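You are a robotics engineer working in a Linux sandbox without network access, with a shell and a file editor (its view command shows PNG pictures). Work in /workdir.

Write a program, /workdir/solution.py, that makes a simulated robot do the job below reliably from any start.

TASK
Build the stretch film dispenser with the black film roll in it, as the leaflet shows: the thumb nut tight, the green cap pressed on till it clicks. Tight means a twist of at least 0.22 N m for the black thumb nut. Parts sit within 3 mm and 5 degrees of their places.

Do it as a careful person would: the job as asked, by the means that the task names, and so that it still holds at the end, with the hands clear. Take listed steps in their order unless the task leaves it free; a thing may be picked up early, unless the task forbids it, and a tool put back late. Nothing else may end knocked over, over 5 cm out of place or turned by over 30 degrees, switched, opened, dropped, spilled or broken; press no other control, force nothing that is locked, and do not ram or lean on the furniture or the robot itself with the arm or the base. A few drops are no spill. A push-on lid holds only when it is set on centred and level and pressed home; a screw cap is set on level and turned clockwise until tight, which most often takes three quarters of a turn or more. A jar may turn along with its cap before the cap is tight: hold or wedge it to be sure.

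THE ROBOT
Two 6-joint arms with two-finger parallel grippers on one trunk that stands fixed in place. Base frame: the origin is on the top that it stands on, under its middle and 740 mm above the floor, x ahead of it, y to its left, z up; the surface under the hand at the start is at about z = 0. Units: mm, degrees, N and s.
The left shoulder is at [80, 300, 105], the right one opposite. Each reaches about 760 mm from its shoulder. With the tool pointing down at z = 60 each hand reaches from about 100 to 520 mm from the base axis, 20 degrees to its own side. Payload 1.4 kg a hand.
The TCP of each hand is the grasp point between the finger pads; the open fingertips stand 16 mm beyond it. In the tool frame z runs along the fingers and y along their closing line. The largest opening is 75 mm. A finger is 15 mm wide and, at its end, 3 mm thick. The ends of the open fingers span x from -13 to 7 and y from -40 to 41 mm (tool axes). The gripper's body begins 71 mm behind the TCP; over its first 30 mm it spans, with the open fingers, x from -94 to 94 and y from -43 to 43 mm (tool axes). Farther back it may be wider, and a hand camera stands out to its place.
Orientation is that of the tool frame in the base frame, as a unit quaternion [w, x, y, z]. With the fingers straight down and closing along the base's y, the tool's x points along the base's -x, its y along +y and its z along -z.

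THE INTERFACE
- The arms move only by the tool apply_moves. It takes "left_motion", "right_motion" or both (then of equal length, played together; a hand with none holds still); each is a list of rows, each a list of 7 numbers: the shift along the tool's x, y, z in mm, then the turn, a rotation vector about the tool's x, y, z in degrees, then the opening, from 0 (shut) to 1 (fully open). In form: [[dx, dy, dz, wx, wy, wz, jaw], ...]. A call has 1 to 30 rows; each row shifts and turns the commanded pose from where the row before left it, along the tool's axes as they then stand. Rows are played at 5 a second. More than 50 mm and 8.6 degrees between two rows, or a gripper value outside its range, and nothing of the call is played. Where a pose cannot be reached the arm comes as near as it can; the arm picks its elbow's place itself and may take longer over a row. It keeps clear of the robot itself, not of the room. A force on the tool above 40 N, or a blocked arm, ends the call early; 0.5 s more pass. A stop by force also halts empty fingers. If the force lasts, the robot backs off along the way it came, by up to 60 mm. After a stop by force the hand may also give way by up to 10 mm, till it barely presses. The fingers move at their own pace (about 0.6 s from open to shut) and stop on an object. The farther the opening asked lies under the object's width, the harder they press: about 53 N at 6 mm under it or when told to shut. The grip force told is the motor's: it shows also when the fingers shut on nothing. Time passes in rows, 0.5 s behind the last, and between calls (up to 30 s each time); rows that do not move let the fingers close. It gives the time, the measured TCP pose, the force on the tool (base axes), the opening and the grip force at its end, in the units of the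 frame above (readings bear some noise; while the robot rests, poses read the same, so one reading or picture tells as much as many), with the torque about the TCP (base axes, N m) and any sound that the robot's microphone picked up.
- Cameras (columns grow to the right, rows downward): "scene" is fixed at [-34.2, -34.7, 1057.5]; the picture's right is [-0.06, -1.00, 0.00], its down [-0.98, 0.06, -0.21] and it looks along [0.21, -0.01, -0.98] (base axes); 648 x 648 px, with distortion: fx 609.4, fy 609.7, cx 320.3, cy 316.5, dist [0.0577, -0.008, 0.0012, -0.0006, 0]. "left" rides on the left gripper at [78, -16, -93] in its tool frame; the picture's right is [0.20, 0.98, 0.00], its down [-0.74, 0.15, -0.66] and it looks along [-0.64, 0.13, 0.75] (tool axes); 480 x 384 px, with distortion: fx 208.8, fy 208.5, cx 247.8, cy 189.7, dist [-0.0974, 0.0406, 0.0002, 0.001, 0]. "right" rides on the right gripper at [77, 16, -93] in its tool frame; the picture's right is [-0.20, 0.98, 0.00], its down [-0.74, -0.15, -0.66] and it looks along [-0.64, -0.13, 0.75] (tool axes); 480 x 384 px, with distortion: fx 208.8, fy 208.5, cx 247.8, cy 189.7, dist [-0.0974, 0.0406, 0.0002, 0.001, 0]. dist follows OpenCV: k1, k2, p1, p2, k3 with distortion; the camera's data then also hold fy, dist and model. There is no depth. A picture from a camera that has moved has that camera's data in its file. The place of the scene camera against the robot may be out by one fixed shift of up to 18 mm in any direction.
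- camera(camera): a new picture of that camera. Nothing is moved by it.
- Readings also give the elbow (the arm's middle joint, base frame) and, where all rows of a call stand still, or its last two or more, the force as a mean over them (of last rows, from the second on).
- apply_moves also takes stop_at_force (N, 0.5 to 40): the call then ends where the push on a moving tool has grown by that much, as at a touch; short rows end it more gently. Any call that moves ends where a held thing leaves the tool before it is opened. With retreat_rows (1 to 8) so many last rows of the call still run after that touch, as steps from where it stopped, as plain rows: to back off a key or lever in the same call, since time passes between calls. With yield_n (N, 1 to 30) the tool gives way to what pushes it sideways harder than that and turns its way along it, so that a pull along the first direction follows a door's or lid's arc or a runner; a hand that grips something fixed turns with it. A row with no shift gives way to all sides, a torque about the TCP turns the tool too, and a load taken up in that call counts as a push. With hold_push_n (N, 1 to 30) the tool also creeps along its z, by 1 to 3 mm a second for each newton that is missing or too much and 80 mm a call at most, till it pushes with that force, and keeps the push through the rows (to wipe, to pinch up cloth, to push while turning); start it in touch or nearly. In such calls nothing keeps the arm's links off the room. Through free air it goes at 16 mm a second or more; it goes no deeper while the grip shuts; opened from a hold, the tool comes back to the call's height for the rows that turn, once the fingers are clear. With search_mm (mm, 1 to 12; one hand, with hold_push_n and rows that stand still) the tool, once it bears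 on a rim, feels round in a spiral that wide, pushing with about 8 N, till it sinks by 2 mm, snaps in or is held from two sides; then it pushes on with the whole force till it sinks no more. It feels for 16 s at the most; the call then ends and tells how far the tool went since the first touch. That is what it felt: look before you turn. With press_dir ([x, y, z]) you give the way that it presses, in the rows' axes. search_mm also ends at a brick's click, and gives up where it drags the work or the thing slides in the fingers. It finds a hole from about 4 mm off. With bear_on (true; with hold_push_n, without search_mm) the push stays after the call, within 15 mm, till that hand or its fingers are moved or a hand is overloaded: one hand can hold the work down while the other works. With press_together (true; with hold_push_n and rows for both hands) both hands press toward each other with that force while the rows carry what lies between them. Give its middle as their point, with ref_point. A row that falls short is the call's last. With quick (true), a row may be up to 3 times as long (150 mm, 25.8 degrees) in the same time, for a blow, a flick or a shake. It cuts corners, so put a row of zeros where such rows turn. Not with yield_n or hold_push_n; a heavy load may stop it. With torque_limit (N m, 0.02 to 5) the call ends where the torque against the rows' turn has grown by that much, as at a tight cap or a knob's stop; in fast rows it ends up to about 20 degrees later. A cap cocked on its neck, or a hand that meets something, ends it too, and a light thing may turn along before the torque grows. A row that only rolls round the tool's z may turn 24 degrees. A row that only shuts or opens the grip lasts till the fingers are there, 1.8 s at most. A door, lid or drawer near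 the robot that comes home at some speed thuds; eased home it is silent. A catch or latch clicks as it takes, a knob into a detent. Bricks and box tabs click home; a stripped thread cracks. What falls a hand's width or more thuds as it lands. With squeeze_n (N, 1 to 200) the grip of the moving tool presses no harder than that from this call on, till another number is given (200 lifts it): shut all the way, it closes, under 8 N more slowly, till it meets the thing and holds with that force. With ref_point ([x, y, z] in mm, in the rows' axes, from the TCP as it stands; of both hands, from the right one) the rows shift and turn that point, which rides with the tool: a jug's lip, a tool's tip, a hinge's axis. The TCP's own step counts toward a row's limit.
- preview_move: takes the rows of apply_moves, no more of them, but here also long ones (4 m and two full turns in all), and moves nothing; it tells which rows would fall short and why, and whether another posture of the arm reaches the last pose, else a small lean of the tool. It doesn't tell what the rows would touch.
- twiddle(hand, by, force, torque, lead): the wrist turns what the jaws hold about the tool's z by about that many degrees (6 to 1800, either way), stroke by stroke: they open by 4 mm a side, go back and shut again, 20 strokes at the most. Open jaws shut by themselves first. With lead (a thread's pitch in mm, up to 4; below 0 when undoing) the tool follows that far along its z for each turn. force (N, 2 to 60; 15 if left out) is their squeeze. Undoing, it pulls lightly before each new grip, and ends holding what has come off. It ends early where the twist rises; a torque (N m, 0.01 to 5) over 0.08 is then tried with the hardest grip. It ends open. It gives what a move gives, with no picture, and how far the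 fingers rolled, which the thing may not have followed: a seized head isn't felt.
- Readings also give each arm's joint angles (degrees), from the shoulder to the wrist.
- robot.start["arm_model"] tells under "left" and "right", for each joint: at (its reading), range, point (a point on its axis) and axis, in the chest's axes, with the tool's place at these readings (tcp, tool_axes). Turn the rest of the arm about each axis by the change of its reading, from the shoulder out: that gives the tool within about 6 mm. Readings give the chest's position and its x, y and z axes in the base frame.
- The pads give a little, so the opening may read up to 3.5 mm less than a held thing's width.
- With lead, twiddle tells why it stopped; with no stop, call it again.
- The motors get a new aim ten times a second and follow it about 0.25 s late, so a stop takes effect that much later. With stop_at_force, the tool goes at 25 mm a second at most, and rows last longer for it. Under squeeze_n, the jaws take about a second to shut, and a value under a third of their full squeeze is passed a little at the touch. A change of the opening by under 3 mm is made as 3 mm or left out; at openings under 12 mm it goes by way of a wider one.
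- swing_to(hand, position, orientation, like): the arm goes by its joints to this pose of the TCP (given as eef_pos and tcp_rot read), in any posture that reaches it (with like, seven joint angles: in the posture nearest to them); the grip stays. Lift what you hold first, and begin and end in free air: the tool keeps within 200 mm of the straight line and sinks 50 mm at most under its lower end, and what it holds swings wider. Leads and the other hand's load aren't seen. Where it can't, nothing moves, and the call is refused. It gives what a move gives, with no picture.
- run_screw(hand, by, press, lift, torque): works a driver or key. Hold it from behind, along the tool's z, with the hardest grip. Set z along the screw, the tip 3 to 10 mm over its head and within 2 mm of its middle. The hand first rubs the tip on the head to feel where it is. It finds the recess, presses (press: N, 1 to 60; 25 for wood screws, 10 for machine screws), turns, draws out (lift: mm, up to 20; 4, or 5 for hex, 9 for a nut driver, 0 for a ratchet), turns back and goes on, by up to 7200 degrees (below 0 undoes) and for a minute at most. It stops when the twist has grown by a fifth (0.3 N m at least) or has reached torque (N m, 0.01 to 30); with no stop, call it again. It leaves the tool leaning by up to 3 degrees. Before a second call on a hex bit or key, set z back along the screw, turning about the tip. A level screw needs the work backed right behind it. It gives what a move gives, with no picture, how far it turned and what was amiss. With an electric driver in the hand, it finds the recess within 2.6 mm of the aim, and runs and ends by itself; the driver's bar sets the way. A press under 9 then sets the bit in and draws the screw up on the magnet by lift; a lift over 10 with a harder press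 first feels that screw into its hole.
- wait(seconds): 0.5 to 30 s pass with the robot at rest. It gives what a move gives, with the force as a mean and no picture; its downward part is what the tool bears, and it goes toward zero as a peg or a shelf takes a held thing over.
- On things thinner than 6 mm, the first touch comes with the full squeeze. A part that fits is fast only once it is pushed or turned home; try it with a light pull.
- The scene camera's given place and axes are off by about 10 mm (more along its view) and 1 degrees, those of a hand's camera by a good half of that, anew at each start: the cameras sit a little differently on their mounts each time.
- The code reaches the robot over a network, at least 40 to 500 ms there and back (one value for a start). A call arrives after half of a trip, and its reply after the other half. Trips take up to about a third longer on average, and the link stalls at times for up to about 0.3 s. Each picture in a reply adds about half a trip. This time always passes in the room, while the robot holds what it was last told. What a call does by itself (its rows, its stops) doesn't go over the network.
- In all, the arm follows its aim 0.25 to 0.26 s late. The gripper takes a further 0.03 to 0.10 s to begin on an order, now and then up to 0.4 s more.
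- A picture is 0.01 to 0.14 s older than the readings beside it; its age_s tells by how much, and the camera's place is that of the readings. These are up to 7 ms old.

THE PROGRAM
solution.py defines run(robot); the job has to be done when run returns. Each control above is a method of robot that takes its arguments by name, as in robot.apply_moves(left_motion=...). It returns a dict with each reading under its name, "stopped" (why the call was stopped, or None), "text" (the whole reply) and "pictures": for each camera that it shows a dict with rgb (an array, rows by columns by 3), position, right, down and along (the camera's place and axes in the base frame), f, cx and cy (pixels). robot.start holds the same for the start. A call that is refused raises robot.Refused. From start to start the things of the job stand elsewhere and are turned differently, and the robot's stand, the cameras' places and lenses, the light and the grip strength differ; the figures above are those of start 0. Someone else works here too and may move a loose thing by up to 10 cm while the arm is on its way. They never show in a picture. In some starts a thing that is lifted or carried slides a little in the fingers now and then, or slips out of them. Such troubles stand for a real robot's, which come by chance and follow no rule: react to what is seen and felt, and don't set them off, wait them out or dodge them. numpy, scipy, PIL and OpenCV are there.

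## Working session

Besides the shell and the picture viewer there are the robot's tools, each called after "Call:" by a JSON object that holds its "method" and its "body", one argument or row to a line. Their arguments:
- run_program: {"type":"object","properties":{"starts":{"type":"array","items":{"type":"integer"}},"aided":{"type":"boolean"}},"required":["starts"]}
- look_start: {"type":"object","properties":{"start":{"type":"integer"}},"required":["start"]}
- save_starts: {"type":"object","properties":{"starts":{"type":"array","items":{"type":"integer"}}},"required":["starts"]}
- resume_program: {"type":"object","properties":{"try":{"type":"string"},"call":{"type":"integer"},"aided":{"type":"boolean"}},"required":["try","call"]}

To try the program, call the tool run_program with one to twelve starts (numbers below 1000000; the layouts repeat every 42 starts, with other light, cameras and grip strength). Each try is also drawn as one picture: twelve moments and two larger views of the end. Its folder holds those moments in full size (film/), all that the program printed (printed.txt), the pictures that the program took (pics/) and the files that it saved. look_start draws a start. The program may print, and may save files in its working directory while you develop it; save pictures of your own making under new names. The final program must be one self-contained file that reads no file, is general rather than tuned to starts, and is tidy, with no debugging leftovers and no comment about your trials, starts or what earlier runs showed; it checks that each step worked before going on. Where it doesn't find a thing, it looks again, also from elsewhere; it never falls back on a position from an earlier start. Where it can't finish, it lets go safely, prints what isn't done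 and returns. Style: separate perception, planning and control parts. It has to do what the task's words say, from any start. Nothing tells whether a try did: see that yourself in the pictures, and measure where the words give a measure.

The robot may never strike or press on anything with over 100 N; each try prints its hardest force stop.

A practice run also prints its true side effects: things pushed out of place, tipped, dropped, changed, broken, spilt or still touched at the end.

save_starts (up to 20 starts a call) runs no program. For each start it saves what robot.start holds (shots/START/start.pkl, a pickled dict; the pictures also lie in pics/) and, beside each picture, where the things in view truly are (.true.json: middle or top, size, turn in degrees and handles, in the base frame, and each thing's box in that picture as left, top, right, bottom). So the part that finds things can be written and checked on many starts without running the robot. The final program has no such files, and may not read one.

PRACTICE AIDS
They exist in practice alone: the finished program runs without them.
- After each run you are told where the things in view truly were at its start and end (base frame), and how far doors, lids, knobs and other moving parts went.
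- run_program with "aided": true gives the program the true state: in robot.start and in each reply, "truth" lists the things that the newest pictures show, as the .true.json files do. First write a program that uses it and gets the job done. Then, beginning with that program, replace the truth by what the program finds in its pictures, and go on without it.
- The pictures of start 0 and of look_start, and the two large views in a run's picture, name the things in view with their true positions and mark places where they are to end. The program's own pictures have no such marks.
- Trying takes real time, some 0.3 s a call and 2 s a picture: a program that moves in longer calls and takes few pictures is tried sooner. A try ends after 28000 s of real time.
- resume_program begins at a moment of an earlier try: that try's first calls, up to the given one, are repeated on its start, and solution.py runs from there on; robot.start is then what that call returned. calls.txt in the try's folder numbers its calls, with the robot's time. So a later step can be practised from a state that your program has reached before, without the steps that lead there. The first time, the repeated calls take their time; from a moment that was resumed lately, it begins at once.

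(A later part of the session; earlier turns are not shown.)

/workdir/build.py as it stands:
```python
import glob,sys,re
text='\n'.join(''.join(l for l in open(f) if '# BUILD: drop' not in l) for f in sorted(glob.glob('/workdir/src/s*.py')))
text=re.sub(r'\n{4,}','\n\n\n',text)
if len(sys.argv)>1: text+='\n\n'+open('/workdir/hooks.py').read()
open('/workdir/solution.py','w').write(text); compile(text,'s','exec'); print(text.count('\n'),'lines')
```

Call:
{"method": "run_program", "body": {
  "starts": [77,35],
  "aided": true
}}

```text
start 77: the program ran to its end; ended at 313 s after 250 calls; force stops 0; side effects: none; picture: runs/048_start77/film.png
truly, at the start (base frame, mm): cork brake disc middle [488.0, 33.0, 5.0], turned -156.0 degrees; yellow core plug middle [431.0, 175.0, 14.0], turned 78.0 degrees; black film roll middle [289.0, 198.0, 53.0], turned 72.0 degrees; red core plug middle [443.0, -81.0, 18.0], turned -64.0 degrees; white guide roller middle [388.0, -245.0, 69.0], turned -90.0 degrees; bridge bar middle [322.0, -196.0, 23.0], turned -86.0 degrees; brass collar middle [426.0, -297.0, 6.0], turned 179.0 degrees; black thumb nut middle [171.0, -280.0, 10.0], turned -95.0 degrees; green end cap middle [213.0, -21.0, 9.0], turned -172.0 degrees; amber shade middle [395.0, 290.0, 43.0], turned 90.0 degrees; amber shade middle [445.0, 370.0, 43.0], turned 90.0 degrees; amber shade middle [345.0, 370.0, 43.0], turned 90.0 degrees; silver knob middle [280.0, 300.0, 9.0], turned 90.0 degrees; brass sleeve middle [435.0, 485.0, 15.0], turned 90.0 degrees; brass sleeve middle [435.0, 570.0, 15.0], turned 90.0 degrees; table lamp base middle [310.0, 570.0, 41.0], turned -90.0 degrees
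truly, at the end (base frame, mm): cork brake disc middle [488.0, 33.0, 5.0], turned -156.0 degrees; yellow core plug middle [431.0, 175.0, 14.0], turned 78.0 degrees; black film roll middle [289.0, 198.0, 53.0], turned 72.0 degrees; red core plug middle [443.0, -81.0, 18.0], turned -64.0 degrees; white guide roller middle [388.0, -245.0, 69.0], turned -90.0 degrees; bridge bar middle [322.0, -196.0, 23.0], turned -86.0 degrees; brass collar middle [426.0, -297.0, 6.0], turned 179.0 degrees; black thumb nut middle [138.0, -63.0, 10.0], turned 19.0 degrees; green end cap middle [213.0, -21.0, 9.0], turned -172.0 degrees; amber shade middle [345.0, 370.0, 43.0], turned 90.0 degrees; silver knob middle [260.0, 370.0, 9.0], turned 90.0 degrees; silver knob middle [280.0, 300.0, 9.0], turned 90.0 degrees; amber shade middle [395.0, 290.0, 43.0], turned 90.0 degrees; amber shade middle [445.0, 370.0, 43.0], turned 90.0 degrees; brass sleeve middle [435.0, 485.0, 15.0], turned 90.0 degrees; table lamp base middle [310.0, 570.0, 41.0], turned -90.0 degrees
real 172 cpu 80 robot 312

start 35: the program ran to its end; ended at 206 s after 244 calls; force stops 0; side effects: none; picture: runs/048_start35/film.png
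truly, at the start (base frame, mm): cork brake disc middle [488.0, 33.0, 5.0], turned -156.0 degrees; yellow core plug middle [431.0, 175.0, 14.0], turned 78.0 degrees; black film roll middle [289.0, 198.0, 53.0], turned 72.0 degrees; red core plug middle [443.0, -81.0, 18.0], turned -64.0 degrees; white guide roller middle [388.0, -245.0, 69.0], turned -90.0 degrees; bridge bar middle [322.0, -196.0, 23.0], turned -86.0 degrees; brass collar middle [426.0, -297.0, 6.0], turned 179.0 degrees; black thumb nut middle [171.0, -280.0, 10.0], turned -95.0 degrees; green end cap middle [213.0, -21.0, 9.0], turned -172.0 degrees; amber shade middle [395.0, 290.0, 43.0], turned 90.0 degrees; amber shade middle [445.0, 370.0, 43.0], turned 90.0 degrees; amber shade middle [345.0, 370.0, 43.0], turned 90.0 degrees; silver knob middle [280.0, 300.0, 9.0], turned 90.0 degrees; silver knob middle [260.0, 370.0, 9.0], turned 90.0 degrees; brass sleeve middle [435.0, 485.0, 15.0], turned 90.0 degrees; brass sleeve middle [435.0, 570.0, 15.0], turned 90.0 degrees
truly, at the end (base frame, mm): cork brake disc middle [488.0, 33.0, 5.0], turned -156.0 degrees; yellow core plug middle [431.0, 175.0, 14.0], turned 78.0 degrees; black film roll middle [289.0, 198.0, 53.0], turned 72.0 degrees; red core plug middle [443.0, -81.0, 18.0], turned -64.0 degrees; white guide roller middle [388.0, -245.0, 69.0], turned -90.0 degrees; bridge bar middle [322.0, -196.0, 23.0], turned -86.0 degrees; brass collar middle [426.0, -297.0, 6.0], turned 179.0 degrees; black thumb nut middle [136.0, -59.0, 10.0], turned 21.0 degrees; green end cap middle [213.0, -21.0, 9.0], turned -172.0 degrees; amber shade middle [345.0, 370.0, 43.0], turned 90.0 degrees; silver knob middle [260.0, 370.0, 9.0], turned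 90.0 degrees; silver knob middle [280.0, 300.0, 9.0], turned 90.0 degrees; amber shade middle [395.0, 290.0, 43.0], turned 90.0 degrees; amber shade middle [445.0, 370.0, 43.0], turned 90.0 degrees; table lamp base middle [310.0, 570.0, 41.0], turned -90.0 degrees; blue plug middle [367.0, -595.0, 7.0], turned -90.0 degrees
real 146 cpu 75 robot 206
```

```bash
cd /workdir; ./lg 048_start77 | cut -c1-170 | awk '!/veto/ || c++<6'; grep -c veto runs/048*/log.txt; ./lg 048_start35 | grep -v veto | cut -c1-170 | tail -22
```

```text
 26 52 #0 find_fixtures True [302.6 15.8] -0 25.6s
 26 52 #1 find_parts roll[282. 195.]60 roller[384. -246.]81 red[444. -81.]89 yellow[426. 177.]87 nut[174. -282.]69 cork[489. 33.]78 cap[210. -21.]88 bar[324. -201.]80 col
 26 52 recover 36s
 27 52 veto left hand would fall short: row 12, 13, 14 (row 12: the arm would meet the other arm; short by 21.0 mm and 0.0 degrees; another posture of the arm rea
 28 52 veto left hand would fall short: row 12, 13, 14 (row 12: the arm would meet the other arm; short by 21.0 mm and 0.0 degrees; another posture of the arm rea
 29 52 veto left hand would fall short: row 12, 13, 14 (row 12: the arm would meet the other arm; short by 9.0 mm and 0.0 degrees; no clear posture reaches the la
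 30 52 veto left hand would fall short: row 12, 13, 14 (row 12: the arm would meet the other arm; short by 9.0 mm and 0.0 degrees; no clear posture reaches the la
 31 52 veto left hand would fall short: row 14 (row 14: the arm would meet the other arm; short by 25.0 mm and 0.0 degrees; no clear posture reaches the last pose
 32 52 veto left hand would fall short: row 14, 15 (row 14: the arm would meet the other arm; short by 8.0 mm and 0.0 degrees; no clear posture reaches the last p
 118 52 plan_fetch nut right cost 1.3 tilt -12 head -45 gap 58 DETOUR 11s
 121 144 #2 examine nut moved [-10.7 2.1 4.1] lean 0 sup 0.95 rel [-139.7 -295.5] truth [-134. -295.] z0.0 tilt0 3.2s
 182 144 plan_fetch nut right cost 1.5 tilt -24 head -45 gap 58 DETOUR 10s
 184 186 #3 examine nut moved [-1.3 -0.4 0.6] lean 0 sup 0.91 rel [-141. -296.] truth [-134. -295.] z0.0 tilt0 2.8s
 188 195 #4 examine nut moved [0.5 0.6 0.] lean 0 sup 0.92 rel [-140.4 -295.2] truth [-134. -295.] z0.0 tilt0 1.6s
 193 203 reach_for at [-1.2 0.3 12.8] 28s
 196 211 take gap 38.2 28s
 211 235 set_down 1s
 213 239 plan_fetch nut left cost 0.1 tilt 28 head -75 gap 58 1s
 217 250 #5 examine nut moved [0.9 -0.6 3.9] lean 0 sup 0.92 rel [-171.4 -76.] truth [-167. -73.] z0.0 tilt0 3.3s
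 218 250 plan_fetch nut left cost 0.1 tilt 28 head -75 gap 58 1s
 220 257 #6 examine nut moved [0.2 0.3 0.8] lean 0 sup 0.93 rel [-171.4 -75.5] truth [-167. -73.] z0.0 tilt0 3.2s
 225 267 #7 examine nut moved [-0.7 0. -1.] lean 0 sup 0.72 rel [-172.3 -75.5] truth [-167. -73.] z0.0 tilt0 1.6s
 230 275 reach_for at [-0.5 1.5 11.5] 10s
 233 282 take gap 38.4 10s
 247 304 set_down 0s
runs/048_start35/log.txt:144
runs/048_start77/log.txt:144
 25 40 #0 find_fixtures True [302.3 15.5] -0 22.1s
 25 40 #1 find_parts roll[282. 192.]60 roller[384. -249.]79 red[444. -81.]90 yellow[426. 177.]87 nut[174. -282.]66 cork[489. 33.]78 cap[210. -21.]89 bar[324. -201.]79 col
 25 40 recover 31s
 117 40 plan_fetch nut right cost 1.3 tilt -12 head -45 gap 58 DETOUR 10s
 120 93 #2 examine nut moved [-10.8 2. 1.8] lean 0 sup 0.94 rel [-139.4 -295.6] truth [-134. -295.] z0.0 tilt0 3.2s
 181 93 plan_fetch nut right cost 1.5 tilt -24 head -45 gap 58 DETOUR 10s
 183 111 #3 examine nut moved [-1.5 -0.4 1.1] lean 0 sup 0.88 rel [-141. -296.1] truth [-134. -295.] z0.0 tilt0 3.3s
 187 118 #4 examine nut moved [0.5 0.4 2.9] lean 0 sup 0.92 rel [-140.6 -295.5] truth [-134. -295.] z0.0 tilt0 1.6s
 190 122 reach_for at [-0.6 0.2 11.9] 28s
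 193 129 take gap 38.4 28s
 206 146 set_down 1s
 208 150 plan_fetch nut left cost 0.1 tilt 28 head -75 gap 58 1s
 211 158 #5 examine nut moved [2.2 -1.2 3.9] lean 0 sup 0.90 rel [-171.6 -73.4] truth [-168. -69.] z0.0 tilt0 2.6s
 212 158 plan_fetch nut left cost 0.1 tilt 28 head -75 gap 58 0s
 214 162 #6 examine nut moved [0.8 0.6 1.5] lean 0 sup 0.86 rel [-170.9 -72.7] truth [-168. -69.] z0.0 tilt0 3.3s
 218 169 #7 examine nut moved [-0.9 0.4 -0.7] lean 0 sup 0.71 rel [-172. -72.4] truth [-168. -69.] z0.0 tilt0 1.7s
 220 173 reach_for at [0.8 0.1 13.6] 9s
 224 180 take gap 38.4 9s
 241 199 set_down 0s
```

```bash
cd /workdir; python3 build.py dev
```

```text
2299 lines
```

Call:
{"method": "run_program", "body": {
  "starts": [43,44,48,51,53,54,55,57,58,60,61,62],
  "aided": true
}}

```text
start 43: the program ran to its end; ended at 1121 s after 747 calls; force stops 0; side effects: none; picture: runs/049_start43/film.png
truly, at the start (base frame, mm): cork brake disc middle [183.0, 132.0, 5.0], turned 87.0 degrees; yellow core plug middle [347.0, 196.0, 14.0], turned -79.0 degrees; black film roll middle [517.0, 200.0, 53.0], turned 72.0 degrees; red core plug middle [456.0, -17.0, 18.0], turned -104.0 degrees; white guide roller middle [388.0, -245.0, 69.0], turned -90.0 degrees; bridge bar middle [330.0, -200.0, 23.0], turned -90.0 degrees; brass collar middle [194.0, -245.0, 6.0], turned -108.0 degrees; black thumb nut middle [82.0, -42.0, 10.0], turned 72.0 degrees; green end cap middle [161.0, 54.0, 9.0], turned -151.0 degrees; amber shade middle [395.0, 290.0, 43.0], turned 90.0 degrees; amber shade middle [445.0, 370.0, 43.0], turned 90.0 degrees; amber shade middle [345.0, 370.0, 43.0], turned 90.0 degrees; silver knob middle [280.0, 300.0, 9.0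], turned 90.0 degrees; silver knob middle [260.0, 370.0, 9.0], turned 90.0 degrees; brass sleeve middle [435.0, 485.0, 15.0], turned 90.0 degrees; brass sleeve middle [435.0, 570.0, 15.0], turned 90.0 degrees
truly, at the end (base frame, mm): cork brake disc middle [305.0, 57.0, 23.0], turned 64.0 degrees; yellow core plug middle [305.0, 58.0, 42.0], turned -164.0 degrees; black film roll middle [305.0, 57.0, 90.0], turned 33.0 degrees; red core plug middle [305.0, 58.0, 143.0], turned -98.0 degrees; white guide roller middle [305.0, -28.0, 99.0], turned -54.0 degrees; bridge bar middle [306.0, 15.0, 166.0], turned -90.0 degrees; brass collar middle [305.0, 57.0, 177.0], turned -26.0 degrees; black thumb nut middle [305.0, 58.0, 193.0], turned -51.0 degrees; green end cap middle [305.0, -27.0, 180.0], turned -176.0 degrees; amber shade middle [345.0, 370.0, 43.0], turned 90.0 degrees; silver knob middle [260.0, 370.0, 9.0], turned 90.0 degrees; silver knob middle [280.0, 300.0, 9.0], turned 90.0 degrees; amber shade middle [395.0, 290.0, 43.0], turned 90.0 degrees; amber shade middle [445.0, 370.0, 43.0], turned 90.0 degrees; table lamp base middle [310.0, 570.0, 41.0], turned -90.0 degrees; blue plug middle [367.0, -595.0, 7.0], turned -90.0 degrees
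The dispenser is built.
real 1339 cpu 196 robot 1121

start 44: the program ran to its end; ended at 1500 s after 772 calls; force stops 0; side effects: none; picture: runs/049_start44/film.png
truly, at the start (base frame, mm): cork brake disc middle [362.0, 82.0, 5.0], turned -49.0 degrees; yellow core plug middle [135.0, 61.0, 14.0], turned 146.0 degrees; black film roll middle [420.0, -38.0, 53.0], turned 73.0 degrees; red core plug middle [485.0, -395.0, 18.0], turned 70.0 degrees; white guide roller middle [388.0, -345.0, 69.0], turned -90.0 degrees; bridge bar middle [330.0, -300.0, 23.0], turned -90.0 degrees; brass collar middle [500.0, -168.0, 6.0], turned -102.0 degrees; black thumb nut middle [432.0, -206.0, 10.0], turned 137.0 degrees; green end cap middle [158.0, -135.0, 9.0], turned 45.0 degrees; amber shade middle [445.0, 270.0, 43.0], turned 90.0 degrees; amber shade middle [345.0, 270.0, 43.0], turned 90.0 degrees; amber shade middle [395.0, 190.0, 43.0], turned 90.0 degrees; brass sleeve middle [435.0, 385.0, 15.0], turned 90.0 degrees; silver knob middle [260.0, 270.0, 9.0], turned 90.0 degrees; dispenser base middle [305.0, -85.0, 98.0], turned -90.0 degrees; brass sleeve middle [435.0, 470.0, 15.0], turned 90.0 degrees
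truly, at the end (base frame, mm): cork brake disc middle [305.0, -43.0, 23.0], turned -98.0 degrees; yellow core plug middle [305.0, -42.0, 42.0], turned 123.0 degrees; black film roll middle [306.0, -42.0, 90.0], turned 58.0 degrees; red core plug middle [305.0, -42.0, 143.0], turned -179.0 degrees; white guide roller middle [306.0, -127.0, 99.0], turned -35.0 degrees; bridge bar middle [305.0, -85.0, 166.0], turned -90.0 degrees; brass collar middle [305.0, -42.0, 177.0], turned -56.0 degrees; black thumb nut middle [305.0, -43.0, 193.0], turned 134.0 degrees; green end cap middle [305.0, -128.0, 180.0], turned 51.0 degrees; amber shade middle [345.0, 270.0, 43.0], turned 90.0 degrees; table lamp base middle [310.0, 470.0, 41.0], turned -90.0 degrees; silver knob middle [260.0, 270.0, 9.0], turned 90.0 degrees; brass sleeve middle [435.0, 385.0, 15.0], turned 90.0 degrees; amber shade middle [445.0, 270.0, 43.0], turned 90.0 degrees; silver knob middle [280.0, 200.0, 9.0], turned 90.0 degrees; amber shade middle [395.0, 190.0, 43.0], turned 90.0 degrees
Setback: the dispenser base is not where it was
The dispenser is built.
real 1434 cpu 218 robot 1500

start 48: the program ran to its end; ended at 1191 s after 679 calls; force stops 0; side effects: none; picture: runs/049_start48/film.png
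truly, at the start (base frame, mm): cork brake disc middle [186.0, -132.0, 5.0], turned 145.0 degrees; yellow core plug middle [407.0, 132.0, 14.0], turned -66.0 degrees; black film roll middle [472.0, -35.0, 53.0], turned 63.0 degrees; red core plug middle [445.0, -153.0, 18.0], turned -52.0 degrees; white guide roller middle [388.0, -295.0, 69.0], turned -90.0 degrees; bridge bar middle [330.0, -250.0, 23.0], turned -90.0 degrees; brass collar middle [401.0, -30.0, 6.0], turned -174.0 degrees; black thumb nut middle [269.0, -298.0, 18.0], turned 165.0 degrees; green end cap middle [519.0, -309.0, 9.0], turned 64.0 degrees; amber shade middle [445.0, 320.0, 43.0], turned 90.0 degrees; amber shade middle [395.0, 240.0, 43.0], turned 90.0 degrees; amber shade middle [345.0, 320.0, 43.0], turned 90.0 degrees; silver knob middle [280.0, 250.0, 9.0], turned 90.0 degrees; silver knob middle [260.0, 320.0, 9.0], turned 90.0 degrees; brass sleeve middle [435.0, 435.0, 15.0], turned 90.0 degrees; brass sleeve middle [435.0, 520.0, 15.0], turned 90.0 degrees
truly, at the end (base frame, mm): cork brake disc middle [305.0, 7.0, 23.0], turned 169.0 degrees; yellow core plug middle [305.0, 8.0, 42.0], turned -178.0 degrees; black film roll middle [305.0, 9.0, 90.0], turned 78.0 degrees; red core plug middle [305.0, 8.0, 143.0], turned -17.0 degrees; white guide roller middle [306.0, -77.0, 99.0], turned -50.0 degrees; bridge bar middle [306.0, -36.0, 166.0], turned -90.0 degrees; brass collar middle [306.0, 8.0, 177.0], turned 161.0 degrees; black thumb nut middle [305.0, 7.0, 193.0], turned -153.0 degrees; green end cap middle [305.0, -78.0, 180.0], turned 104.0 degrees; amber shade middle [345.0, 320.0, 43.0], turned 90.0 degrees; silver knob middle [260.0, 320.0, 9.0], turned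 90.0 degrees; amber shade middle [445.0, 320.0, 43.0], turned 90.0 degrees; table lamp base middle [310.0, 520.0, 41.0], turned -90.0 degrees; silver knob middle [280.0, 250.0, 9.0], turned 90.0 degrees; amber shade middle [395.0, 240.0, 43.0], turned 90.0 degrees; brass sleeve middle [435.0, 435.0, 15.0], turned 90.0 degrees
The dispenser is built.
real 1345 cpu 195 robot 1191

start 51: the program ran to its end; ended at 1691 s after 960 calls; force stops 0; side effects: none; picture: runs/049_start51/film.png
truly, at the start (base frame, mm): cork brake disc middle [327.0, 195.0, 5.0], turned 134.0 degrees; yellow core plug middle [474.0, -12.0, 14.0], turned -108.0 degrees; black film roll middle [468.0, 205.0, 53.0], turned 132.0 degrees; red core plug middle [176.0, 38.0, 18.0], turned 86.0 degrees; white guide roller middle [388.0, -245.0, 69.0], turned -90.0 degrees; bridge bar middle [329.0, -196.0, 23.0], turned -90.0 degrees; brass collar middle [431.0, 58.0, 6.0], turned 170.0 degrees; black thumb nut middle [181.0, 154.0, 10.0], turned 92.0 degrees; green end cap middle [133.0, -28.0, 9.0], turned 69.0 degrees; amber shade middle [395.0, 290.0, 43.0], turned 90.0 degrees; amber shade middle [445.0, 370.0, 43.0], turned 90.0 degrees; amber shade middle [345.0, 370.0, 43.0], turned 90.0 degrees; silver knob middle [280.0, 300.0, 9.0], turned 90.0 degrees; silver knob middle [260.0, 370.0, 9.0], turned 90.0 degrees; brass sleeve middle [435.0, 485.0, 15.0], turned 90.0 degrees; brass sleeve middle [435.0, 570.0, 15.0], turned 90.0 degrees
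truly, at the end (base frame, mm): cork brake disc middle [306.0, 58.0, 23.0], turned 55.0 degrees; yellow core plug middle [305.0, 57.0, 42.0], turned -143.0 degrees; black film roll middle [306.0, 57.0, 90.0], turned 97.0 degrees; red core plug middle [305.0, 57.0, 143.0], turned 112.0 degrees; white guide roller middle [305.0, -27.0, 99.0], turned -55.0 degrees; bridge bar middle [305.0, 16.0, 166.0], turned -90.0 degrees; brass collar middle [305.0, 57.0, 177.0], turned -125.0 degrees; black thumb nut middle [305.0, 58.0, 193.0], turned -7.0 degrees; green end cap middle [305.0, -27.0, 180.0], turned 43.0 degrees; amber shade middle [345.0, 370.0, 43.0], turned 90.0 degrees; silver knob middle [260.0, 370.0, 9.0], turned 90.0 degrees; amber shade middle [395.0, 290.0, 43.0], turned 90.0 degrees; silver knob middle [280.0, 300.0, 9.0], turned 90.0 degrees; amber shade middle [445.0, 370.0, 43.0], turned 90.0 degrees; brass sleeve middle [435.0, 485.0, 15.0], turned 90.0 degrees; table lamp base middle [310.0, 570.0, 41.0], turned -90.0 degrees
Setback: stopped in row 1 (right hand): the held thing left the tool; the commanded pose is now the measured one
Setback: the bridge bar does not go on
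The dispenser is built.
real 1574 cpu 257 robot 1691

start 53: the program ran to its end; ended at 1378 s after 736 calls; force stops 0; side effects: none; picture: runs/049_start53/film.png
truly, at the start (base frame, mm): cork brake disc middle [452.0, -36.0, 5.0], turned 30.0 degrees; yellow core plug middle [253.0, 181.0, 14.0], turned 26.0 degrees; black film roll middle [91.0, 92.0, 53.0], turned -134.0 degrees; red core plug middle [460.0, -119.0, 18.0], turned 175.0 degrees; white guide roller middle [388.0, -245.0, 69.0], turned -90.0 degrees; bridge bar middle [330.0, -200.0, 23.0], turned -90.0 degrees; brass collar middle [493.0, 91.0, 6.0], turned -169.0 degrees; black thumb nut middle [413.0, 154.0, 10.0], turned -158.0 degrees; green end cap middle [220.0, -267.0, 9.0], turned 95.0 degrees; amber shade middle [395.0, 290.0, 43.0], turned 90.0 degrees; amber shade middle [445.0, 370.0, 43.0], turned 90.0 degrees; amber shade middle [345.0, 370.0, 43.0], turned 90.0 degrees; silver knob middle [280.0, 300.0, 9.0], turned 90.0 degrees; silver knob middle [260.0, 370.0, 9.0], turned 90.0 degrees; brass sleeve middle [435.0, 485.0, 15.0], turned 90.0 degrees; brass sleeve middle [435.0, 570.0, 15.0], turned 90.0 degrees
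truly, at the end (base frame, mm): cork brake disc middle [305.0, 58.0, 23.0], turned 95.0 degrees; yellow core plug middle [305.0, 57.0, 42.0], turned 3.0 degrees; black film roll middle [306.0, 57.0, 90.0], turned -129.0 degrees; red core plug middle [305.0, 58.0, 143.0], turned -136.0 degrees; white guide roller middle [305.0, -28.0, 99.0], turned -55.0 degrees; bridge bar middle [305.0, 16.0, 166.0], turned -90.0 degrees; brass collar middle [306.0, 58.0, 177.0], turned -126.0 degrees; black thumb nut middle [305.0, 58.0, 193.0], turned 147.0 degrees; green end cap middle [305.0, -27.0, 182.0], turned 165.0 degrees; amber shade middle [345.0, 370.0, 43.0], turned 90.0 degrees; silver knob middle [260.0, 370.0, 9.0], turned 90.0 degrees; silver knob middle [280.0, 300.0, 9.0], turned 90.0 degrees; amber shade middle [395.0, 290.0, 43.0], turned 90.0 degrees; amber shade middle [445.0, 370.0, 43.0], turned 90.0 degrees; table lamp base middle [310.0, 570.0, 41.0], turned -90.0 degrees; blue plug middle [367.0, -595.0, 7.0], turned -90.0 degrees
Setback: no way to take the brass collar
The dispenser is built.
real 1426 cpu 224 robot 1377

start 54: the program ran to its end; ended at 1079 s after 745 calls; force stops 0; side effects: none; picture: runs/049_start54/film.png
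truly, at the start (base frame, mm): cork brake disc middle [406.0, 129.0, 5.0], turned -94.0 degrees; yellow core plug middle [196.0, 136.0, 14.0], turned -173.0 degrees; black film roll middle [508.0, 153.0, 53.0], turned 37.0 degrees; red core plug middle [161.0, 44.0, 18.0], turned 27.0 degrees; white guide roller middle [388.0, -245.0, 69.0], turned -90.0 degrees; bridge bar middle [330.0, -200.0, 23.0], turned -90.0 degrees; brass collar middle [284.0, -358.0, 6.0], turned -177.0 degrees; black thumb nut middle [485.0, -79.0, 10.0], turned -170.0 degrees; green end cap middle [303.0, -311.0, 9.0], turned -178.0 degrees; amber shade middle [395.0, 290.0, 43.0], turned 90.0 degrees; amber shade middle [445.0, 370.0, 43.0], turned 90.0 degrees; amber shade middle [345.0, 370.0, 43.0], turned 90.0 degrees; silver knob middle [280.0, 300.0, 9.0], turned 90.0 degrees; silver knob middle [260.0, 370.0, 9.0], turned 90.0 degrees; brass sleeve middle [435.0, 485.0, 15.0], turned 90.0 degrees; brass sleeve middle [435.0, 570.0, 15.0], turned 90.0 degrees
truly, at the end (base frame, mm): cork brake disc middle [305.0, 57.0, 23.0], turned -118.0 degrees; yellow core plug middle [305.0, 58.0, 42.0], turned -133.0 degrees; black film roll middle [306.0, 58.0, 90.0], turned 5.0 degrees; red core plug middle [305.0, 58.0, 143.0], turned 52.0 degrees; white guide roller middle [305.0, -27.0, 99.0], turned -54.0 degrees; bridge bar middle [304.0, 15.0, 166.0], turned -90.0 degrees; brass collar middle [305.0, 58.0, 177.0], turned -89.0 degrees; black thumb nut middle [305.0, 58.0, 193.0], turned -164.0 degrees; green end cap middle [305.0, -27.0, 180.0], turned -127.0 degrees; amber shade middle [345.0, 370.0, 43.0], turned 90.0 degrees; silver knob middle [260.0, 370.0, 9.0], turned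 90.0 degrees; silver knob middle [280.0, 300.0, 9.0], turned 90.0 degrees; amber shade middle [395.0, 290.0, 43.0], turned 90.0 degrees; amber shade middle [445.0, 370.0, 43.0], turned 90.0 degrees; brass sleeve middle [435.0, 485.0, 15.0], turned 90.0 degrees; table lamp base middle [310.0, 570.0, 41.0], turned -90.0 degrees
The dispenser is built.
real 1333 cpu 198 robot 1079

start 55: the program ran to its end; ended at 1766 s after 1082 calls; force stops 0; side effects: none; picture: runs/049_start55/film.png
truly, at the start (base frame, mm): cork brake disc middle [485.0, 219.0, 5.0], turned 155.0 degrees; yellow core plug middle [420.0, -40.0, 14.0], turned -108.0 degrees; black film roll middle [127.0, 102.0, 53.0], turned -17.0 degrees; red core plug middle [450.0, 77.0, 18.0], turned 171.0 degrees; white guide roller middle [388.0, -245.0, 69.0], turned -90.0 degrees; bridge bar middle [324.0, -198.0, 23.0], turned -90.0 degrees; brass collar middle [259.0, -112.0, 6.0], turned 52.0 degrees; black thumb nut middle [486.0, -236.0, 10.0], turned 81.0 degrees; green end cap middle [511.0, 33.0, 9.0], turned 72.0 degrees; amber shade middle [395.0, 290.0, 43.0], turned 90.0 degrees; amber shade middle [445.0, 370.0, 43.0], turned 90.0 degrees; amber shade middle [345.0, 370.0, 43.0], turned 90.0 degrees; silver knob middle [280.0, 300.0, 9.0], turned 90.0 degrees; silver knob middle [260.0, 370.0, 9.0], turned 90.0 degrees; brass sleeve middle [435.0, 485.0, 15.0], turned 90.0 degrees; brass sleeve middle [435.0, 570.0, 15.0], turned 90.0 degrees
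truly, at the end (base frame, mm): cork brake disc middle [305.0, 57.0, 23.0], turned 115.0 degrees; yellow core plug middle [305.0, 58.0, 42.0], turned -86.0 degrees; black film roll middle [305.0, 58.0, 90.0], turned 3.0 degrees; red core plug middle [305.0, 58.0, 143.0], turned 176.0 degrees; white guide roller middle [305.0, -28.0, 99.0], turned -54.0 degrees; bridge bar middle [305.0, 16.0, 166.0], turned -90.0 degrees; brass collar middle [306.0, 57.0, 177.0], turned 12.0 degrees; black thumb nut middle [305.0, 58.0, 193.0], turned 87.0 degrees; green end cap middle [305.0, -27.0, 180.0], turned 109.0 degrees; amber shade middle [345.0, 370.0, 43.0], turned 90.0 degrees; silver knob middle [260.0, 370.0, 9.0], turned 90.0 degrees; silver knob middle [280.0, 300.0, 9.0], turned 90.0 degrees; amber shade middle [395.0, 290.0, 43.0], turned 90.0 degrees; amber shade middle [445.0, 370.0, 43.0], turned 90.0 degrees; table lamp base middle [310.0, 570.0, 41.0], turned -90.0 degrees; brass sleeve middle [435.0, 485.0, 15.0], turned 90.0 degrees
Setback: the black film roll is not where it was
Setback: the bridge bar does not go on
The dispenser is built.
real 1683 cpu 304 robot 1766

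start 57: the program ran to its end; ended at 1272 s after 827 calls; force stops 0; side effects: none; picture: runs/049_start57/film.png
truly, at the start (base frame, mm): cork brake disc middle [474.0, 19.0, 5.0], turned -102.0 degrees; yellow core plug middle [248.0, 179.0, 14.0], turned -178.0 degrees; black film roll middle [484.0, 128.0, 53.0], turned -77.0 degrees; red core plug middle [405.0, 106.0, 18.0], turned -179.0 degrees; white guide roller middle [388.0, -245.0, 69.0], turned -90.0 degrees; bridge bar middle [330.0, -200.0, 23.0], turned -90.0 degrees; brass collar middle [110.0, -6.0, 6.0], turned -138.0 degrees; black thumb nut middle [471.0, -209.0, 10.0], turned -84.0 degrees; green end cap middle [482.0, -131.0, 9.0], turned 71.0 degrees; amber shade middle [395.0, 290.0, 43.0], turned 90.0 degrees; amber shade middle [445.0, 370.0, 43.0], turned 90.0 degrees; amber shade middle [345.0, 370.0, 43.0], turned 90.0 degrees; silver knob middle [280.0, 300.0, 9.0], turned 90.0 degrees; silver knob middle [260.0, 370.0, 9.0], turned 90.0 degrees; brass sleeve middle [435.0, 485.0, 15.0], turned 90.0 degrees; brass sleeve middle [435.0, 570.0, 15.0], turned 90.0 degrees
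truly, at the end (base frame, mm): cork brake disc middle [305.0, 58.0, 23.0], turned -58.0 degrees; yellow core plug middle [306.0, 57.0, 42.0], turned 152.0 degrees; black film roll middle [306.0, 57.0, 90.0], turned -108.0 degrees; red core plug middle [305.0, 58.0, 143.0], turned -100.0 degrees; white guide roller middle [306.0, -27.0, 99.0], turned -54.0 degrees; bridge bar middle [306.0, 16.0, 166.0], turned -90.0 degrees; brass collar middle [305.0, 57.0, 177.0], turned -90.0 degrees; black thumb nut middle [305.0, 58.0, 193.0], turned -83.0 degrees; green end cap middle [305.0, -27.0, 180.0], turned 115.0 degrees; amber shade middle [345.0, 370.0, 43.0], turned 90.0 degrees; silver knob middle [260.0, 370.0, 9.0], turned 90.0 degrees; silver knob middle [280.0, 300.0, 9.0], turned 90.0 degrees; amber shade middle [395.0, 290.0, 43.0], turned 90.0 degrees; amber shade middle [445.0, 370.0, 43.0], turned 90.0 degrees; table lamp base middle [310.0, 570.0, 41.0], turned -90.0 degrees; blue plug middle [367.0, -595.0, 7.0], turned -90.0 degrees
Setback: no way to take the brass collar
The dispenser is built.
real 1441 cpu 234 robot 1272

start 58: the program ran to its end; ended at 1141 s after 665 calls; force stops 0; side effects: none; picture: runs/049_start58/film.png
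truly, at the start (base frame, mm): cork brake disc middle [466.0, 10.0, 5.0], turned 63.0 degrees; yellow core plug middle [168.0, 13.0, 14.0], turned -46.0 degrees; black film roll middle [479.0, 118.0, 53.0], turned 169.0 degrees; red core plug middle [502.0, -193.0, 18.0], turned -180.0 degrees; white guide roller middle [388.0, -245.0, 69.0], turned -90.0 degrees; bridge bar middle [325.0, -194.0, 23.0], turned -80.0 degrees; brass collar middle [400.0, -59.0, 6.0], turned 1.0 degrees; black thumb nut middle [237.0, 196.0, 10.0], turned -172.0 degrees; green end cap middle [149.0, -138.0, 9.0], turned 81.0 degrees; amber shade middle [395.0, 290.0, 43.0], turned 90.0 degrees; amber shade middle [445.0, 370.0, 43.0], turned 90.0 degrees; amber shade middle [345.0, 370.0, 43.0], turned 90.0 degrees; silver knob middle [280.0, 300.0, 9.0], turned 90.0 degrees; silver knob middle [260.0, 370.0, 9.0], turned 90.0 degrees; brass sleeve middle [435.0, 485.0, 15.0], turned 90.0 degrees; brass sleeve middle [435.0, 570.0, 15.0], turned 90.0 degrees
truly, at the end (base frame, mm): cork brake disc middle [305.0, 58.0, 23.0], turned 104.0 degrees; yellow core plug middle [306.0, 57.0, 42.0], turned -12.0 degrees; black film roll middle [305.0, 57.0, 90.0], turned 158.0 degrees; red core plug middle [305.0, 58.0, 143.0], turned 179.0 degrees; white guide roller middle [305.0, -28.0, 99.0], turned -55.0 degrees; bridge bar middle [306.0, 15.0, 166.0], turned -90.0 degrees; brass collar middle [305.0, 58.0, 177.0], turned -6.0 degrees; black thumb nut middle [305.0, 58.0, 193.0], turned 109.0 degrees; green end cap middle [305.0, -27.0, 180.0], turned 114.0 degrees; amber shade middle [345.0, 370.0, 43.0], turned 90.0 degrees; silver knob middle [260.0, 370.0, 9.0], turned 90.0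 degrees; silver knob middle [280.0, 300.0, 9.0], turned 90.0 degrees; amber shade middle [395.0, 290.0, 43.0], turned 90.0 degrees; amber shade middle [445.0, 370.0, 43.0], turned 90.0 degrees; table lamp base middle [310.0, 570.0, 41.0], turned -90.0 degrees; blue plug middle [367.0, -595.0, 7.0], turned -90.0 degrees
The dispenser is built.
real 1337 cpu 201 robot 1141

start 60: the program ran to its end; ended at 1398 s after 733 calls; force stops 0; side effects: none; picture: runs/049_start60/film.png
truly, at the start (base frame, mm): cork brake disc middle [173.0, 127.0, 5.0], turned 2.0 degrees; yellow core plug middle [193.0, 386.0, 14.0], turned -119.0 degrees; black film roll middle [427.0, 300.0, 53.0], turned 160.0 degrees; red core plug middle [442.0, 100.0, 18.0], turned -43.0 degrees; white guide roller middle [388.0, -145.0, 69.0], turned -90.0 degrees; bridge bar middle [337.0, -96.0, 23.0], turned -92.0 degrees; brass collar middle [387.0, -274.0, 6.0], turned -149.0 degrees; black thumb nut middle [162.0, -14.0, 10.0], turned 136.0 degrees; amber shade middle [395.0, 390.0, 43.0], turned 90.0 degrees; silver knob middle [280.0, 400.0, 9.0], turned 90.0 degrees; amber shade middle [445.0, 470.0, 43.0], turned 90.0 degrees; amber shade middle [345.0, 470.0, 43.0], turned 90.0 degrees; dispenser base middle [305.0, 115.0, 98.0], turned -90.0 degrees; blue plug middle [367.0, -495.0, 7.0], turned -90.0 degrees; silver knob middle [260.0, 470.0, 9.0], turned 90.0 degrees; spares carton middle [670.0, -325.0, 55.0], turned 93.0 degrees
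truly, at the end (base frame, mm): black film roll middle [305.0, 156.0, 90.0], turned 114.0 degrees; red core plug middle [305.0, 157.0, 143.0], turned 16.0 degrees; white guide roller middle [306.0, 73.0, 99.0], turned -60.0 degrees; bridge bar middle [305.0, 116.0, 166.0], turned -90.0 degrees; brass collar middle [305.0, 158.0, 177.0], turned -98.0 degrees; black thumb nut middle [305.0, 158.0, 193.0], turned 161.0 degrees; green end cap middle [305.0, 73.0, 180.0], turned -81.0 degrees; amber shade middle [345.0, 470.0, 43.0], turned 90.0 degrees; amber shade middle [395.0, 390.0, 43.0], turned 90.0 degrees; silver knob middle [280.0, 400.0, 9.0], turned 90.0 degrees; silver knob middle [260.0, 470.0, 9.0], turned 90.0 degrees; blue plug middle [367.0, -495.0, 7.0], turned -90.0 degrees; amber shade middle [445.0, 470.0, 43.0], turned 90.0 degrees; dispenser base middle [305.0, 115.0, 98.0], turned -90.0 degrees; brass sleeve middle [435.0, 585.0, 15.0], turned 90.0 degrees; table lamp base middle [310.0, 670.0, 41.0], turned -90.0 degrees
The dispenser is built.
real 1387 cpu 198 robot 1398

start 61: the program ran to its end; ended at 1102 s after 674 calls; force stops 0; side effects: none; picture: runs/049_start61/film.png
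truly, at the start (base frame, mm): cork brake disc middle [375.0, 276.0, 5.0], turned 85.0 degrees; yellow core plug middle [216.0, 328.0, 14.0], turned -81.0 degrees; black film roll middle [484.0, 207.0, 53.0], turned 96.0 degrees; red core plug middle [442.0, 24.0, 18.0], turned -69.0 degrees; white guide roller middle [388.0, -145.0, 69.0], turned -90.0 degrees; bridge bar middle [330.0, -100.0, 23.0], turned -90.0 degrees; brass collar middle [498.0, 143.0, 6.0], turned 117.0 degrees; black thumb nut middle [108.0, -36.0, 10.0], turned -173.0 degrees; green end cap middle [409.0, 113.0, 9.0], turned -49.0 degrees; amber shade middle [395.0, 390.0, 43.0], turned 90.0 degrees; silver knob middle [280.0, 400.0, 9.0], turned 90.0 degrees; amber shade middle [445.0, 470.0, 43.0], turned 90.0 degrees; amber shade middle [345.0, 470.0, 43.0], turned 90.0 degrees; dispenser base middle [305.0, 115.0, 98.0], turned -90.0 degrees; blue plug middle [367.0, -495.0, 7.0], turned -90.0 degrees; silver knob middle [260.0, 470.0, 9.0], turned 90.0 degrees
truly, at the end (base frame, mm): cork brake disc middle [305.0, 158.0, 23.0], turned 55.0 degrees; yellow core plug middle [305.0, 157.0, 42.0], turned -169.0 degrees; black film roll middle [306.0, 157.0, 90.0], turned 78.0 degrees; red core plug middle [305.0, 157.0, 143.0], turned -23.0 degrees; white guide roller middle [306.0, 73.0, 99.0], turned -65.0 degrees; bridge bar middle [305.0, 114.0, 166.0], turned -90.0 degrees; brass collar middle [306.0, 158.0, 177.0], turned 83.0 degrees; black thumb nut middle [305.0, 158.0, 193.0], turned -137.0 degrees; green end cap middle [305.0, 73.0, 180.0], turned 32.0 degrees; amber shade middle [395.0, 390.0, 43.0], turned 90.0 degrees; amber shade middle [345.0, 470.0, 43.0], turned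 90.0 degrees; silver knob middle [280.0, 400.0, 9.0], turned 90.0 degrees; silver knob middle [260.0, 470.0, 9.0], turned 90.0 degrees; amber shade middle [445.0, 470.0, 43.0], turned 90.0 degrees; blue plug middle [367.0, -495.0, 7.0], turned -90.0 degrees; dispenser base middle [305.0, 115.0, 98.0], turned -90.0 degrees
The dispenser is built.
real 1346 cpu 210 robot 1102

start 62: the program ran to its end; ended at 1056 s after 696 calls; force stops 0; side effects: none; picture: runs/049_start62/film.png
truly, at the start (base frame, mm): cork brake disc middle [364.0, 283.0, 5.0], turned -74.0 degrees; yellow core plug middle [181.0, 194.0, 14.0], turned 88.0 degrees; black film roll middle [167.0, 82.0, 53.0], turned 72.0 degrees; red core plug middle [446.0, 12.0, 18.0], turned -122.0 degrees; white guide roller middle [388.0, -145.0, 69.0], turned -90.0 degrees; bridge bar middle [326.0, -95.0, 23.0], turned -91.0 degrees; brass collar middle [337.0, -230.0, 6.0], turned -141.0 degrees; black thumb nut middle [134.0, -17.0, 10.0], turned 85.0 degrees; green end cap middle [451.0, -216.0, 9.0], turned -147.0 degrees; amber shade middle [395.0, 390.0, 43.0], turned 90.0 degrees; silver knob middle [280.0, 400.0, 9.0], turned 90.0 degrees; amber shade middle [445.0, 470.0, 43.0], turned 90.0 degrees; amber shade middle [345.0, 470.0, 43.0], turned 90.0 degrees; dispenser base middle [305.0, 115.0, 98.0], turned -90.0 degrees; blue plug middle [367.0, -495.0, 7.0], turned -90.0 degrees; silver knob middle [260.0, 470.0, 9.0], turned 90.0 degrees
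truly, at the end (base frame, mm): cork brake disc middle [305.0, 157.0, 23.0], turned -134.0 degrees; yellow core plug middle [305.0, 157.0, 42.0], turned 58.0 degrees; black film roll middle [306.0, 157.0, 90.0], turned 88.0 degrees; red core plug middle [306.0, 157.0, 143.0], turned -76.0 degrees; white guide roller middle [305.0, 72.0, 99.0], turned -59.0 degrees; bridge bar middle [305.0, 115.0, 166.0], turned -90.0 degrees; brass collar middle [305.0, 157.0, 177.0], turned -142.0 degrees; black thumb nut middle [305.0, 158.0, 193.0], turned 103.0 degrees; green end cap middle [305.0, 73.0, 180.0], turned -101.0 degrees; amber shade middle [395.0, 390.0, 43.0], turned 90.0 degrees; amber shade middle [345.0, 470.0, 43.0], turned 90.0 degrees; silver knob middle [280.0, 400.0, 9.0], turned 90.0 degrees; silver knob middle [260.0, 470.0, 9.0], turned 90.0 degrees; amber shade middle [445.0, 470.0, 43.0], turned 90.0 degrees; blue plug middle [367.0, -495.0, 7.0], turned -90.0 degrees; dispenser base middle [305.0, 115.0, 98.0], turned -90.0 degrees
The dispenser is built.
real 1321 cpu 197 robot 1056
```

```bash
cd /workdir; ./sm 049 140
```

```text
== 049_start43 real 1339 cpu 196 robot 1121
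 375 495 align (2, 0) off [-0.6 0.2 0.4] 3s
 385 504 align (-2, 0) off [-0.2 -0.3 0.3] 2s
== 049_start44 real 1434 cpu 218 robot 1500
 647 1255 bring_over SETBACK the dispenser base is not where it was
 705 1389 #97 measure cap NONEtruth [-111. 160.] z0.0 tilt0 0.9s
== 049_start48 real 1345 cpu 195 robot 1191
 360 556 align (2, 0) off [-0. -0.4 0.3] 3s
 376 574 align (-2, 0) off [0.4 0.1 0.4] 2s
== 049_start51 real 1574 cpu 257 robot 1691
 322 533 >> ['right_motion'] ['stopped in row 1 (right hand): the held thing left the tool; the commanded pose is now the measured one']
 429 726 align (2, 0) off [0.5 -0.1 -0.9] 2s
 442 745 align (-2, 0) off [0.2 -0. 0.9] 4s
 463 770 align (0, 1.8) off [-0. 0.8 -1.5] 3s
 480 791 align (0, -1.8) off [0. 0.4 -0.1] 4s
 501 815 align (4, 0) off [0.5 0.2 2.5] 3s
 517 834 align (-4, 0) off [0.3 0.3 0.1] 3s
 520 840 thread SETBACK the bridge bar does not go on
 568 939 #72 measure bar NONEtruth [-125. 46.] z0.0 tilt0 1.3s
== 049_start53 real 1426 cpu 224 robot 1377
 369 590 plan_fetch SETBACK no way to take the brass collar
 416 710 plan_fetch collar left cost 8.3 tilt -22 head -120 gap 32 DETOUR 7s
== 049_start54 real 1333 cpu 198 robot 1079
 414 515 align (2, 0) off [0.1 0.1 -1.1] 3s
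 430 530 align (-2, 0) off [-0.1 0.5 -0.] 3s
== 049_start55 real 1683 cpu 304 robot 1766
 157 270 #18 examine roll NONEtruth [-254. 102.] z0.0 tilt0 4.6s
 421 686 align (2, 0) off [-0.2 -0.1 -0.5] 3s
 439 710 align (-2, 0) off [0.4 0.3 1.1] 4s
 453 727 align (0, 1.8) off [-0.1 -0.3 -0.2] 3s
 474 751 align (0, -1.8) off [0.6 -0.5 0.9] 4s
 493 773 align (4, 0) off [0.1 -0.3 -0.9] 3s
 510 793 align (-4, 0) off [0.3 -0.3 0.9] 3s
 513 798 thread SETBACK the bridge bar does not go on
 567 895 #67 measure bar NONEtruth [-124. 66.] z0.0 tilt0 1.0s
 619 975 align (2, 0) off [0.1 0.3 -0.6] 4s
 640 1002 align (-2, 0) off [-1. -0.1 2.1] 4s
 651 1014 align (0, 1.8) off [0.2 -0. -0.2] 4s
 667 1037 align (0, -1.8) off [-0.8 0.9 -2.7] 4s
 679 1052 align (4, 0) off [0. -0.1 -0.8] 4s
 692 1068 align (-4, 0) off [-0.4 0.3 0.8] 2s
 703 1079 lag [8.2 13.8 7.5]
 721 1096 lag [13.2 12.8 8.7]
== 049_start57 real 1441 cpu 234 robot 1272
 409 540 align (2, 0) off [-0.1 -0.5 -0.8] 3s
 430 559 align (-2, 0) off [0.4 -0.5 -0.7] 2s
 472 622 plan_fetch SETBACK no way to take the brass collar
== 049_start58 real 1337 cpu 201 robot 1141
== 049_start60 real 1387 cpu 198 robot 1398
 459 793 align (2, 0) off [-0.7 0.3 3.3] 2s
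 474 813 align (-2, 0) off [-0.4 0. 0.8] 3s
== 049_start61 real 1346 cpu 210 robot 1102
== 049_start62 real 1321 cpu 197 robot 1056
 357 474 align (2, 0) off [-0.1 0.2 0.4] 1s
 374 490 align (-2, 0) off [-0.1 0.2 -0.4] 4s
```

```bash
cd /workdir; ./lg 049_start51 380 525 | cut -c1-190; echo; ./lg 049_start43 340 400 | cut -c1-190
```

```text
 380 665 take gap 27.0 3s
 386 676 #52 follow_base left True [0.7 -0.7 -0.6] 0.2s
 386 676 bring_over Mounting(cost=0.1, yaw=90, release=161) ['right', 'left'] 1s
 388 676 #53 measure bar moved [2.1 -0.1 1.] in base [3. 2.5 215.8] axis [-1.1 0.8] yaw 90.2 sup 0.76 truth [4. 4.] z212.0 tilt1 1.7s
 389 680 lower to 210.0 in base [-1.7 0.6 208.7] axis [-0.3 0.] yaw 90.0 0s
 391 680 #54 measure bar moved [-0.5 1.5 -0.9] in base [-2.4 2.1 207.9] axis [0.5 0.5] yaw 90.1 sup 0.74 truth [-2. 2.] z205.0 tilt1 1.7s
 397 687 #55 measure bar moved [0.6 -1.3 0.8] in base [0.9 -1.4 202.4] axis [-0.2 -0.7] yaw 90.1 sup 0.71 truth [2. 0.] z200.0 tilt0 1.7s
 401 694 align (0, 0) off [-0.2 0.2 0.9] 4s
 406 699 #56 measure bar moved [0.5 -0.3 0.3] in base [-1.8 0.2 206.2] axis [-0.4 -0.2] yaw 90.1 sup 0.75 truth [-1. 2.] z204.0 tilt1 1.7s
 415 709 #57 measure bar moved [-1.9 0.4 0.1] in base [-0.7 0.5 202.3] axis [0.3 -0.3] yaw 90.3 sup 0.72 truth [0. 3.] z199.0 tilt1 1.3s
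 417 714 align (0, 0) off [0.3 0.4 0.1] 3s
 422 719 #58 measure bar moved [1.1 -0.2 0.2] in base [0.4 0.9 207.2] axis [-0.5 -1.] yaw 90.1 sup 0.71 truth [2. 3.] z205.0 tilt0 1.2s
 429 726 #59 measure bar moved [0.3 -0.2 -0.4] in base [0.4 1.9 201.1] axis [-0.6 0.3] yaw 90.0 sup 0.75 truth [2. 4.] z198.0 tilt1 1.0s
 429 726 align (2, 0) off [0.5 -0.1 -0.9] 2s
 434 734 #60 measure bar moved [-0.5 0.4 0.5] in base [-2.2 3.3 204.2] axis [-0.2 -0.9] yaw 90.3 sup 0.72 truth [-1. 5.] z202.0 tilt1 1.4s
 439 739 #61 measure bar moved [0.4 -0.4 0.1] in base [0.6 -2.8 202.4] axis [-0.1 0.2] yaw 89.7 sup 0.75 truth [2. -1.] z199.0 tilt1 2.0s
 442 745 align (-2, 0) off [0.2 -0. 0.9] 4s
 447 750 #62 measure bar moved [-0.5 0.1 -0.] in base [-1.6 -1. 204.9] axis [0.6 -0.6] yaw 90.3 sup 0.74 truth [0. 1.] z202.0 tilt1 1.5s
 456 760 #63 measure bar moved [-0.5 0.7 0.4] in base [-1.7 0.4 203.4] axis [-0.5 0.1] yaw 90.2 sup 0.77 truth [-1. 3.] z200.0 tilt1 1.1s
 463 770 align (0, 1.8) off [-0. 0.8 -1.5] 3s
 468 775 #64 measure bar moved [1.1 -0.6 -0.1] in base [-1.7 -0.4 205.9] axis [-0.2 -0.6] yaw 89.9 sup 0.76 truth [-1. 2.] z204.0 tilt1 1.1s
 476 783 #65 measure bar moved [-0.6 3.5 -1.3] in base [1.2 3.7 199.5] axis [0.2 0.8] yaw 90.2 sup 0.79 truth [2. 4.] z197.0 tilt1 1.9s
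 479 787 #66 measure bar moved [0.2 0.3 -0.4] in base [1.7 0.5 201.9] axis [-0.3 0.1] yaw 90.0 sup 0.77 truth [2. 0.] z201.0 tilt1 1.3s
 480 791 align (0, -1.8) off [0. 0.4 -0.1] 4s
 485 796 #67 measure bar moved [0.2 -3.3 1.4] in base [0.9 -3.1 207.1] axis [0.7 -1.7] yaw 90.1 sup 0.78 truth [2. -1.] z204.0 tilt2 1.1s
 494 805 #68 measure bar moved [0.1 -0.6 -0.2] in base [0.3 3.3 203.1] axis [-1.1 -0.] yaw 89.8 sup 0.77 truth [2. 6.] z200.0 tilt1 1.3s
 501 815 align (4, 0) off [0.5 0.2 2.5] 3s
 506 820 #69 measure bar moved [0. 0.2 0.4] in base [-0.1 4.5 205.1] axis [0.2 -0.3] yaw 89.9 sup 0.79 truth [1. 7.] z202.0 tilt1 1.0s
 515 830 #70 measure bar moved [-1.1 0.1 0.3] in base [-1.1 -4.6 202.4] axis [-0.1 -0.3] yaw 90.0 sup 0.78 truth [0. -2.] z199.0 tilt1 1.6s
 517 834 align (-4, 0) off [0.3 0.3 0.1] 3s
 520 840 thread SETBACK the bridge bar does not go on

 344 463 #50 measure bar moved [-1. 0.5 0.6] in base [-0.9 0.3 203.5] axis [-0.2 -0.2] yaw 90.1 sup 0.80 truth [0. 2.] z201.0 tilt0 1.7s
 349 469 align (0, 0) off [0.3 0.1 -0.1] 3s
 354 474 #51 measure bar moved [-0.4 -0. -0.] in base [-1.9 0.7 203.4] axis [0.9 -0.5] yaw 90.1 sup 0.77 truth [-1. 3.] z202.0 tilt1 1.6s
 359 480 align (0, 0) off [0.1 0.1 0.7] 2s
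 364 484 #52 measure bar moved [0.5 -0.2 -0.] in base [0.5 1.4 205.9] axis [-1. -0.3] yaw 90.3 sup 0.82 truth [1. 3.] z204.0 tilt0 1.1s
 368 487 #53 measure bar moved [0.4 -0. 0.1] in base [0.6 2. 202.6] axis [-0.3 0.2] yaw 90.0 sup 0.76 truth [1. 4.] z200.0 tilt1 1.7s
 375 495 align (2, 0) off [-0.6 0.2 0.4] 3s
 380 500 #54 measure bar moved [-0.5 0.1 0.4] in base [-1. 3.2 204.2] axis [0.7 -0.2] yaw 90.4 sup 0.83 truth [0. 6.] z202.0 tilt1 0.9s
 384 502 #55 measure bar moved [-1.1 0.3 0.2] in base [-0.8 -1.9 202.4] axis [-0.3 0.1] yaw 90.1 sup 0.81 truth [0. 1.] z199.0 tilt1 1.0s
 385 504 align (-2, 0) off [-0.2 -0.3 0.3] 2s
 387 507 thread foot 190.7 10s
 387 507 lower to 194.0 in base [-0.8 -2.7 190.7] axis [-0.1 -0.1] yaw 90.0 0s
 389 507 #56 measure bar moved [0.6 0.2 0.9] in base [-0.2 -2.5 191.6] axis [0.1 -0.1] yaw 89.9 sup 0.78 truth [1. 0.] z189.0 tilt1 1.6s
 398 515 #57 measure bar moved [1.1 2.1 -1.4] in base [0.1 1.7 184.] axis [0. 0.6] yaw 90.1 sup 0.77 truth [1. 1.] z181.0 tilt1 1.7s
```

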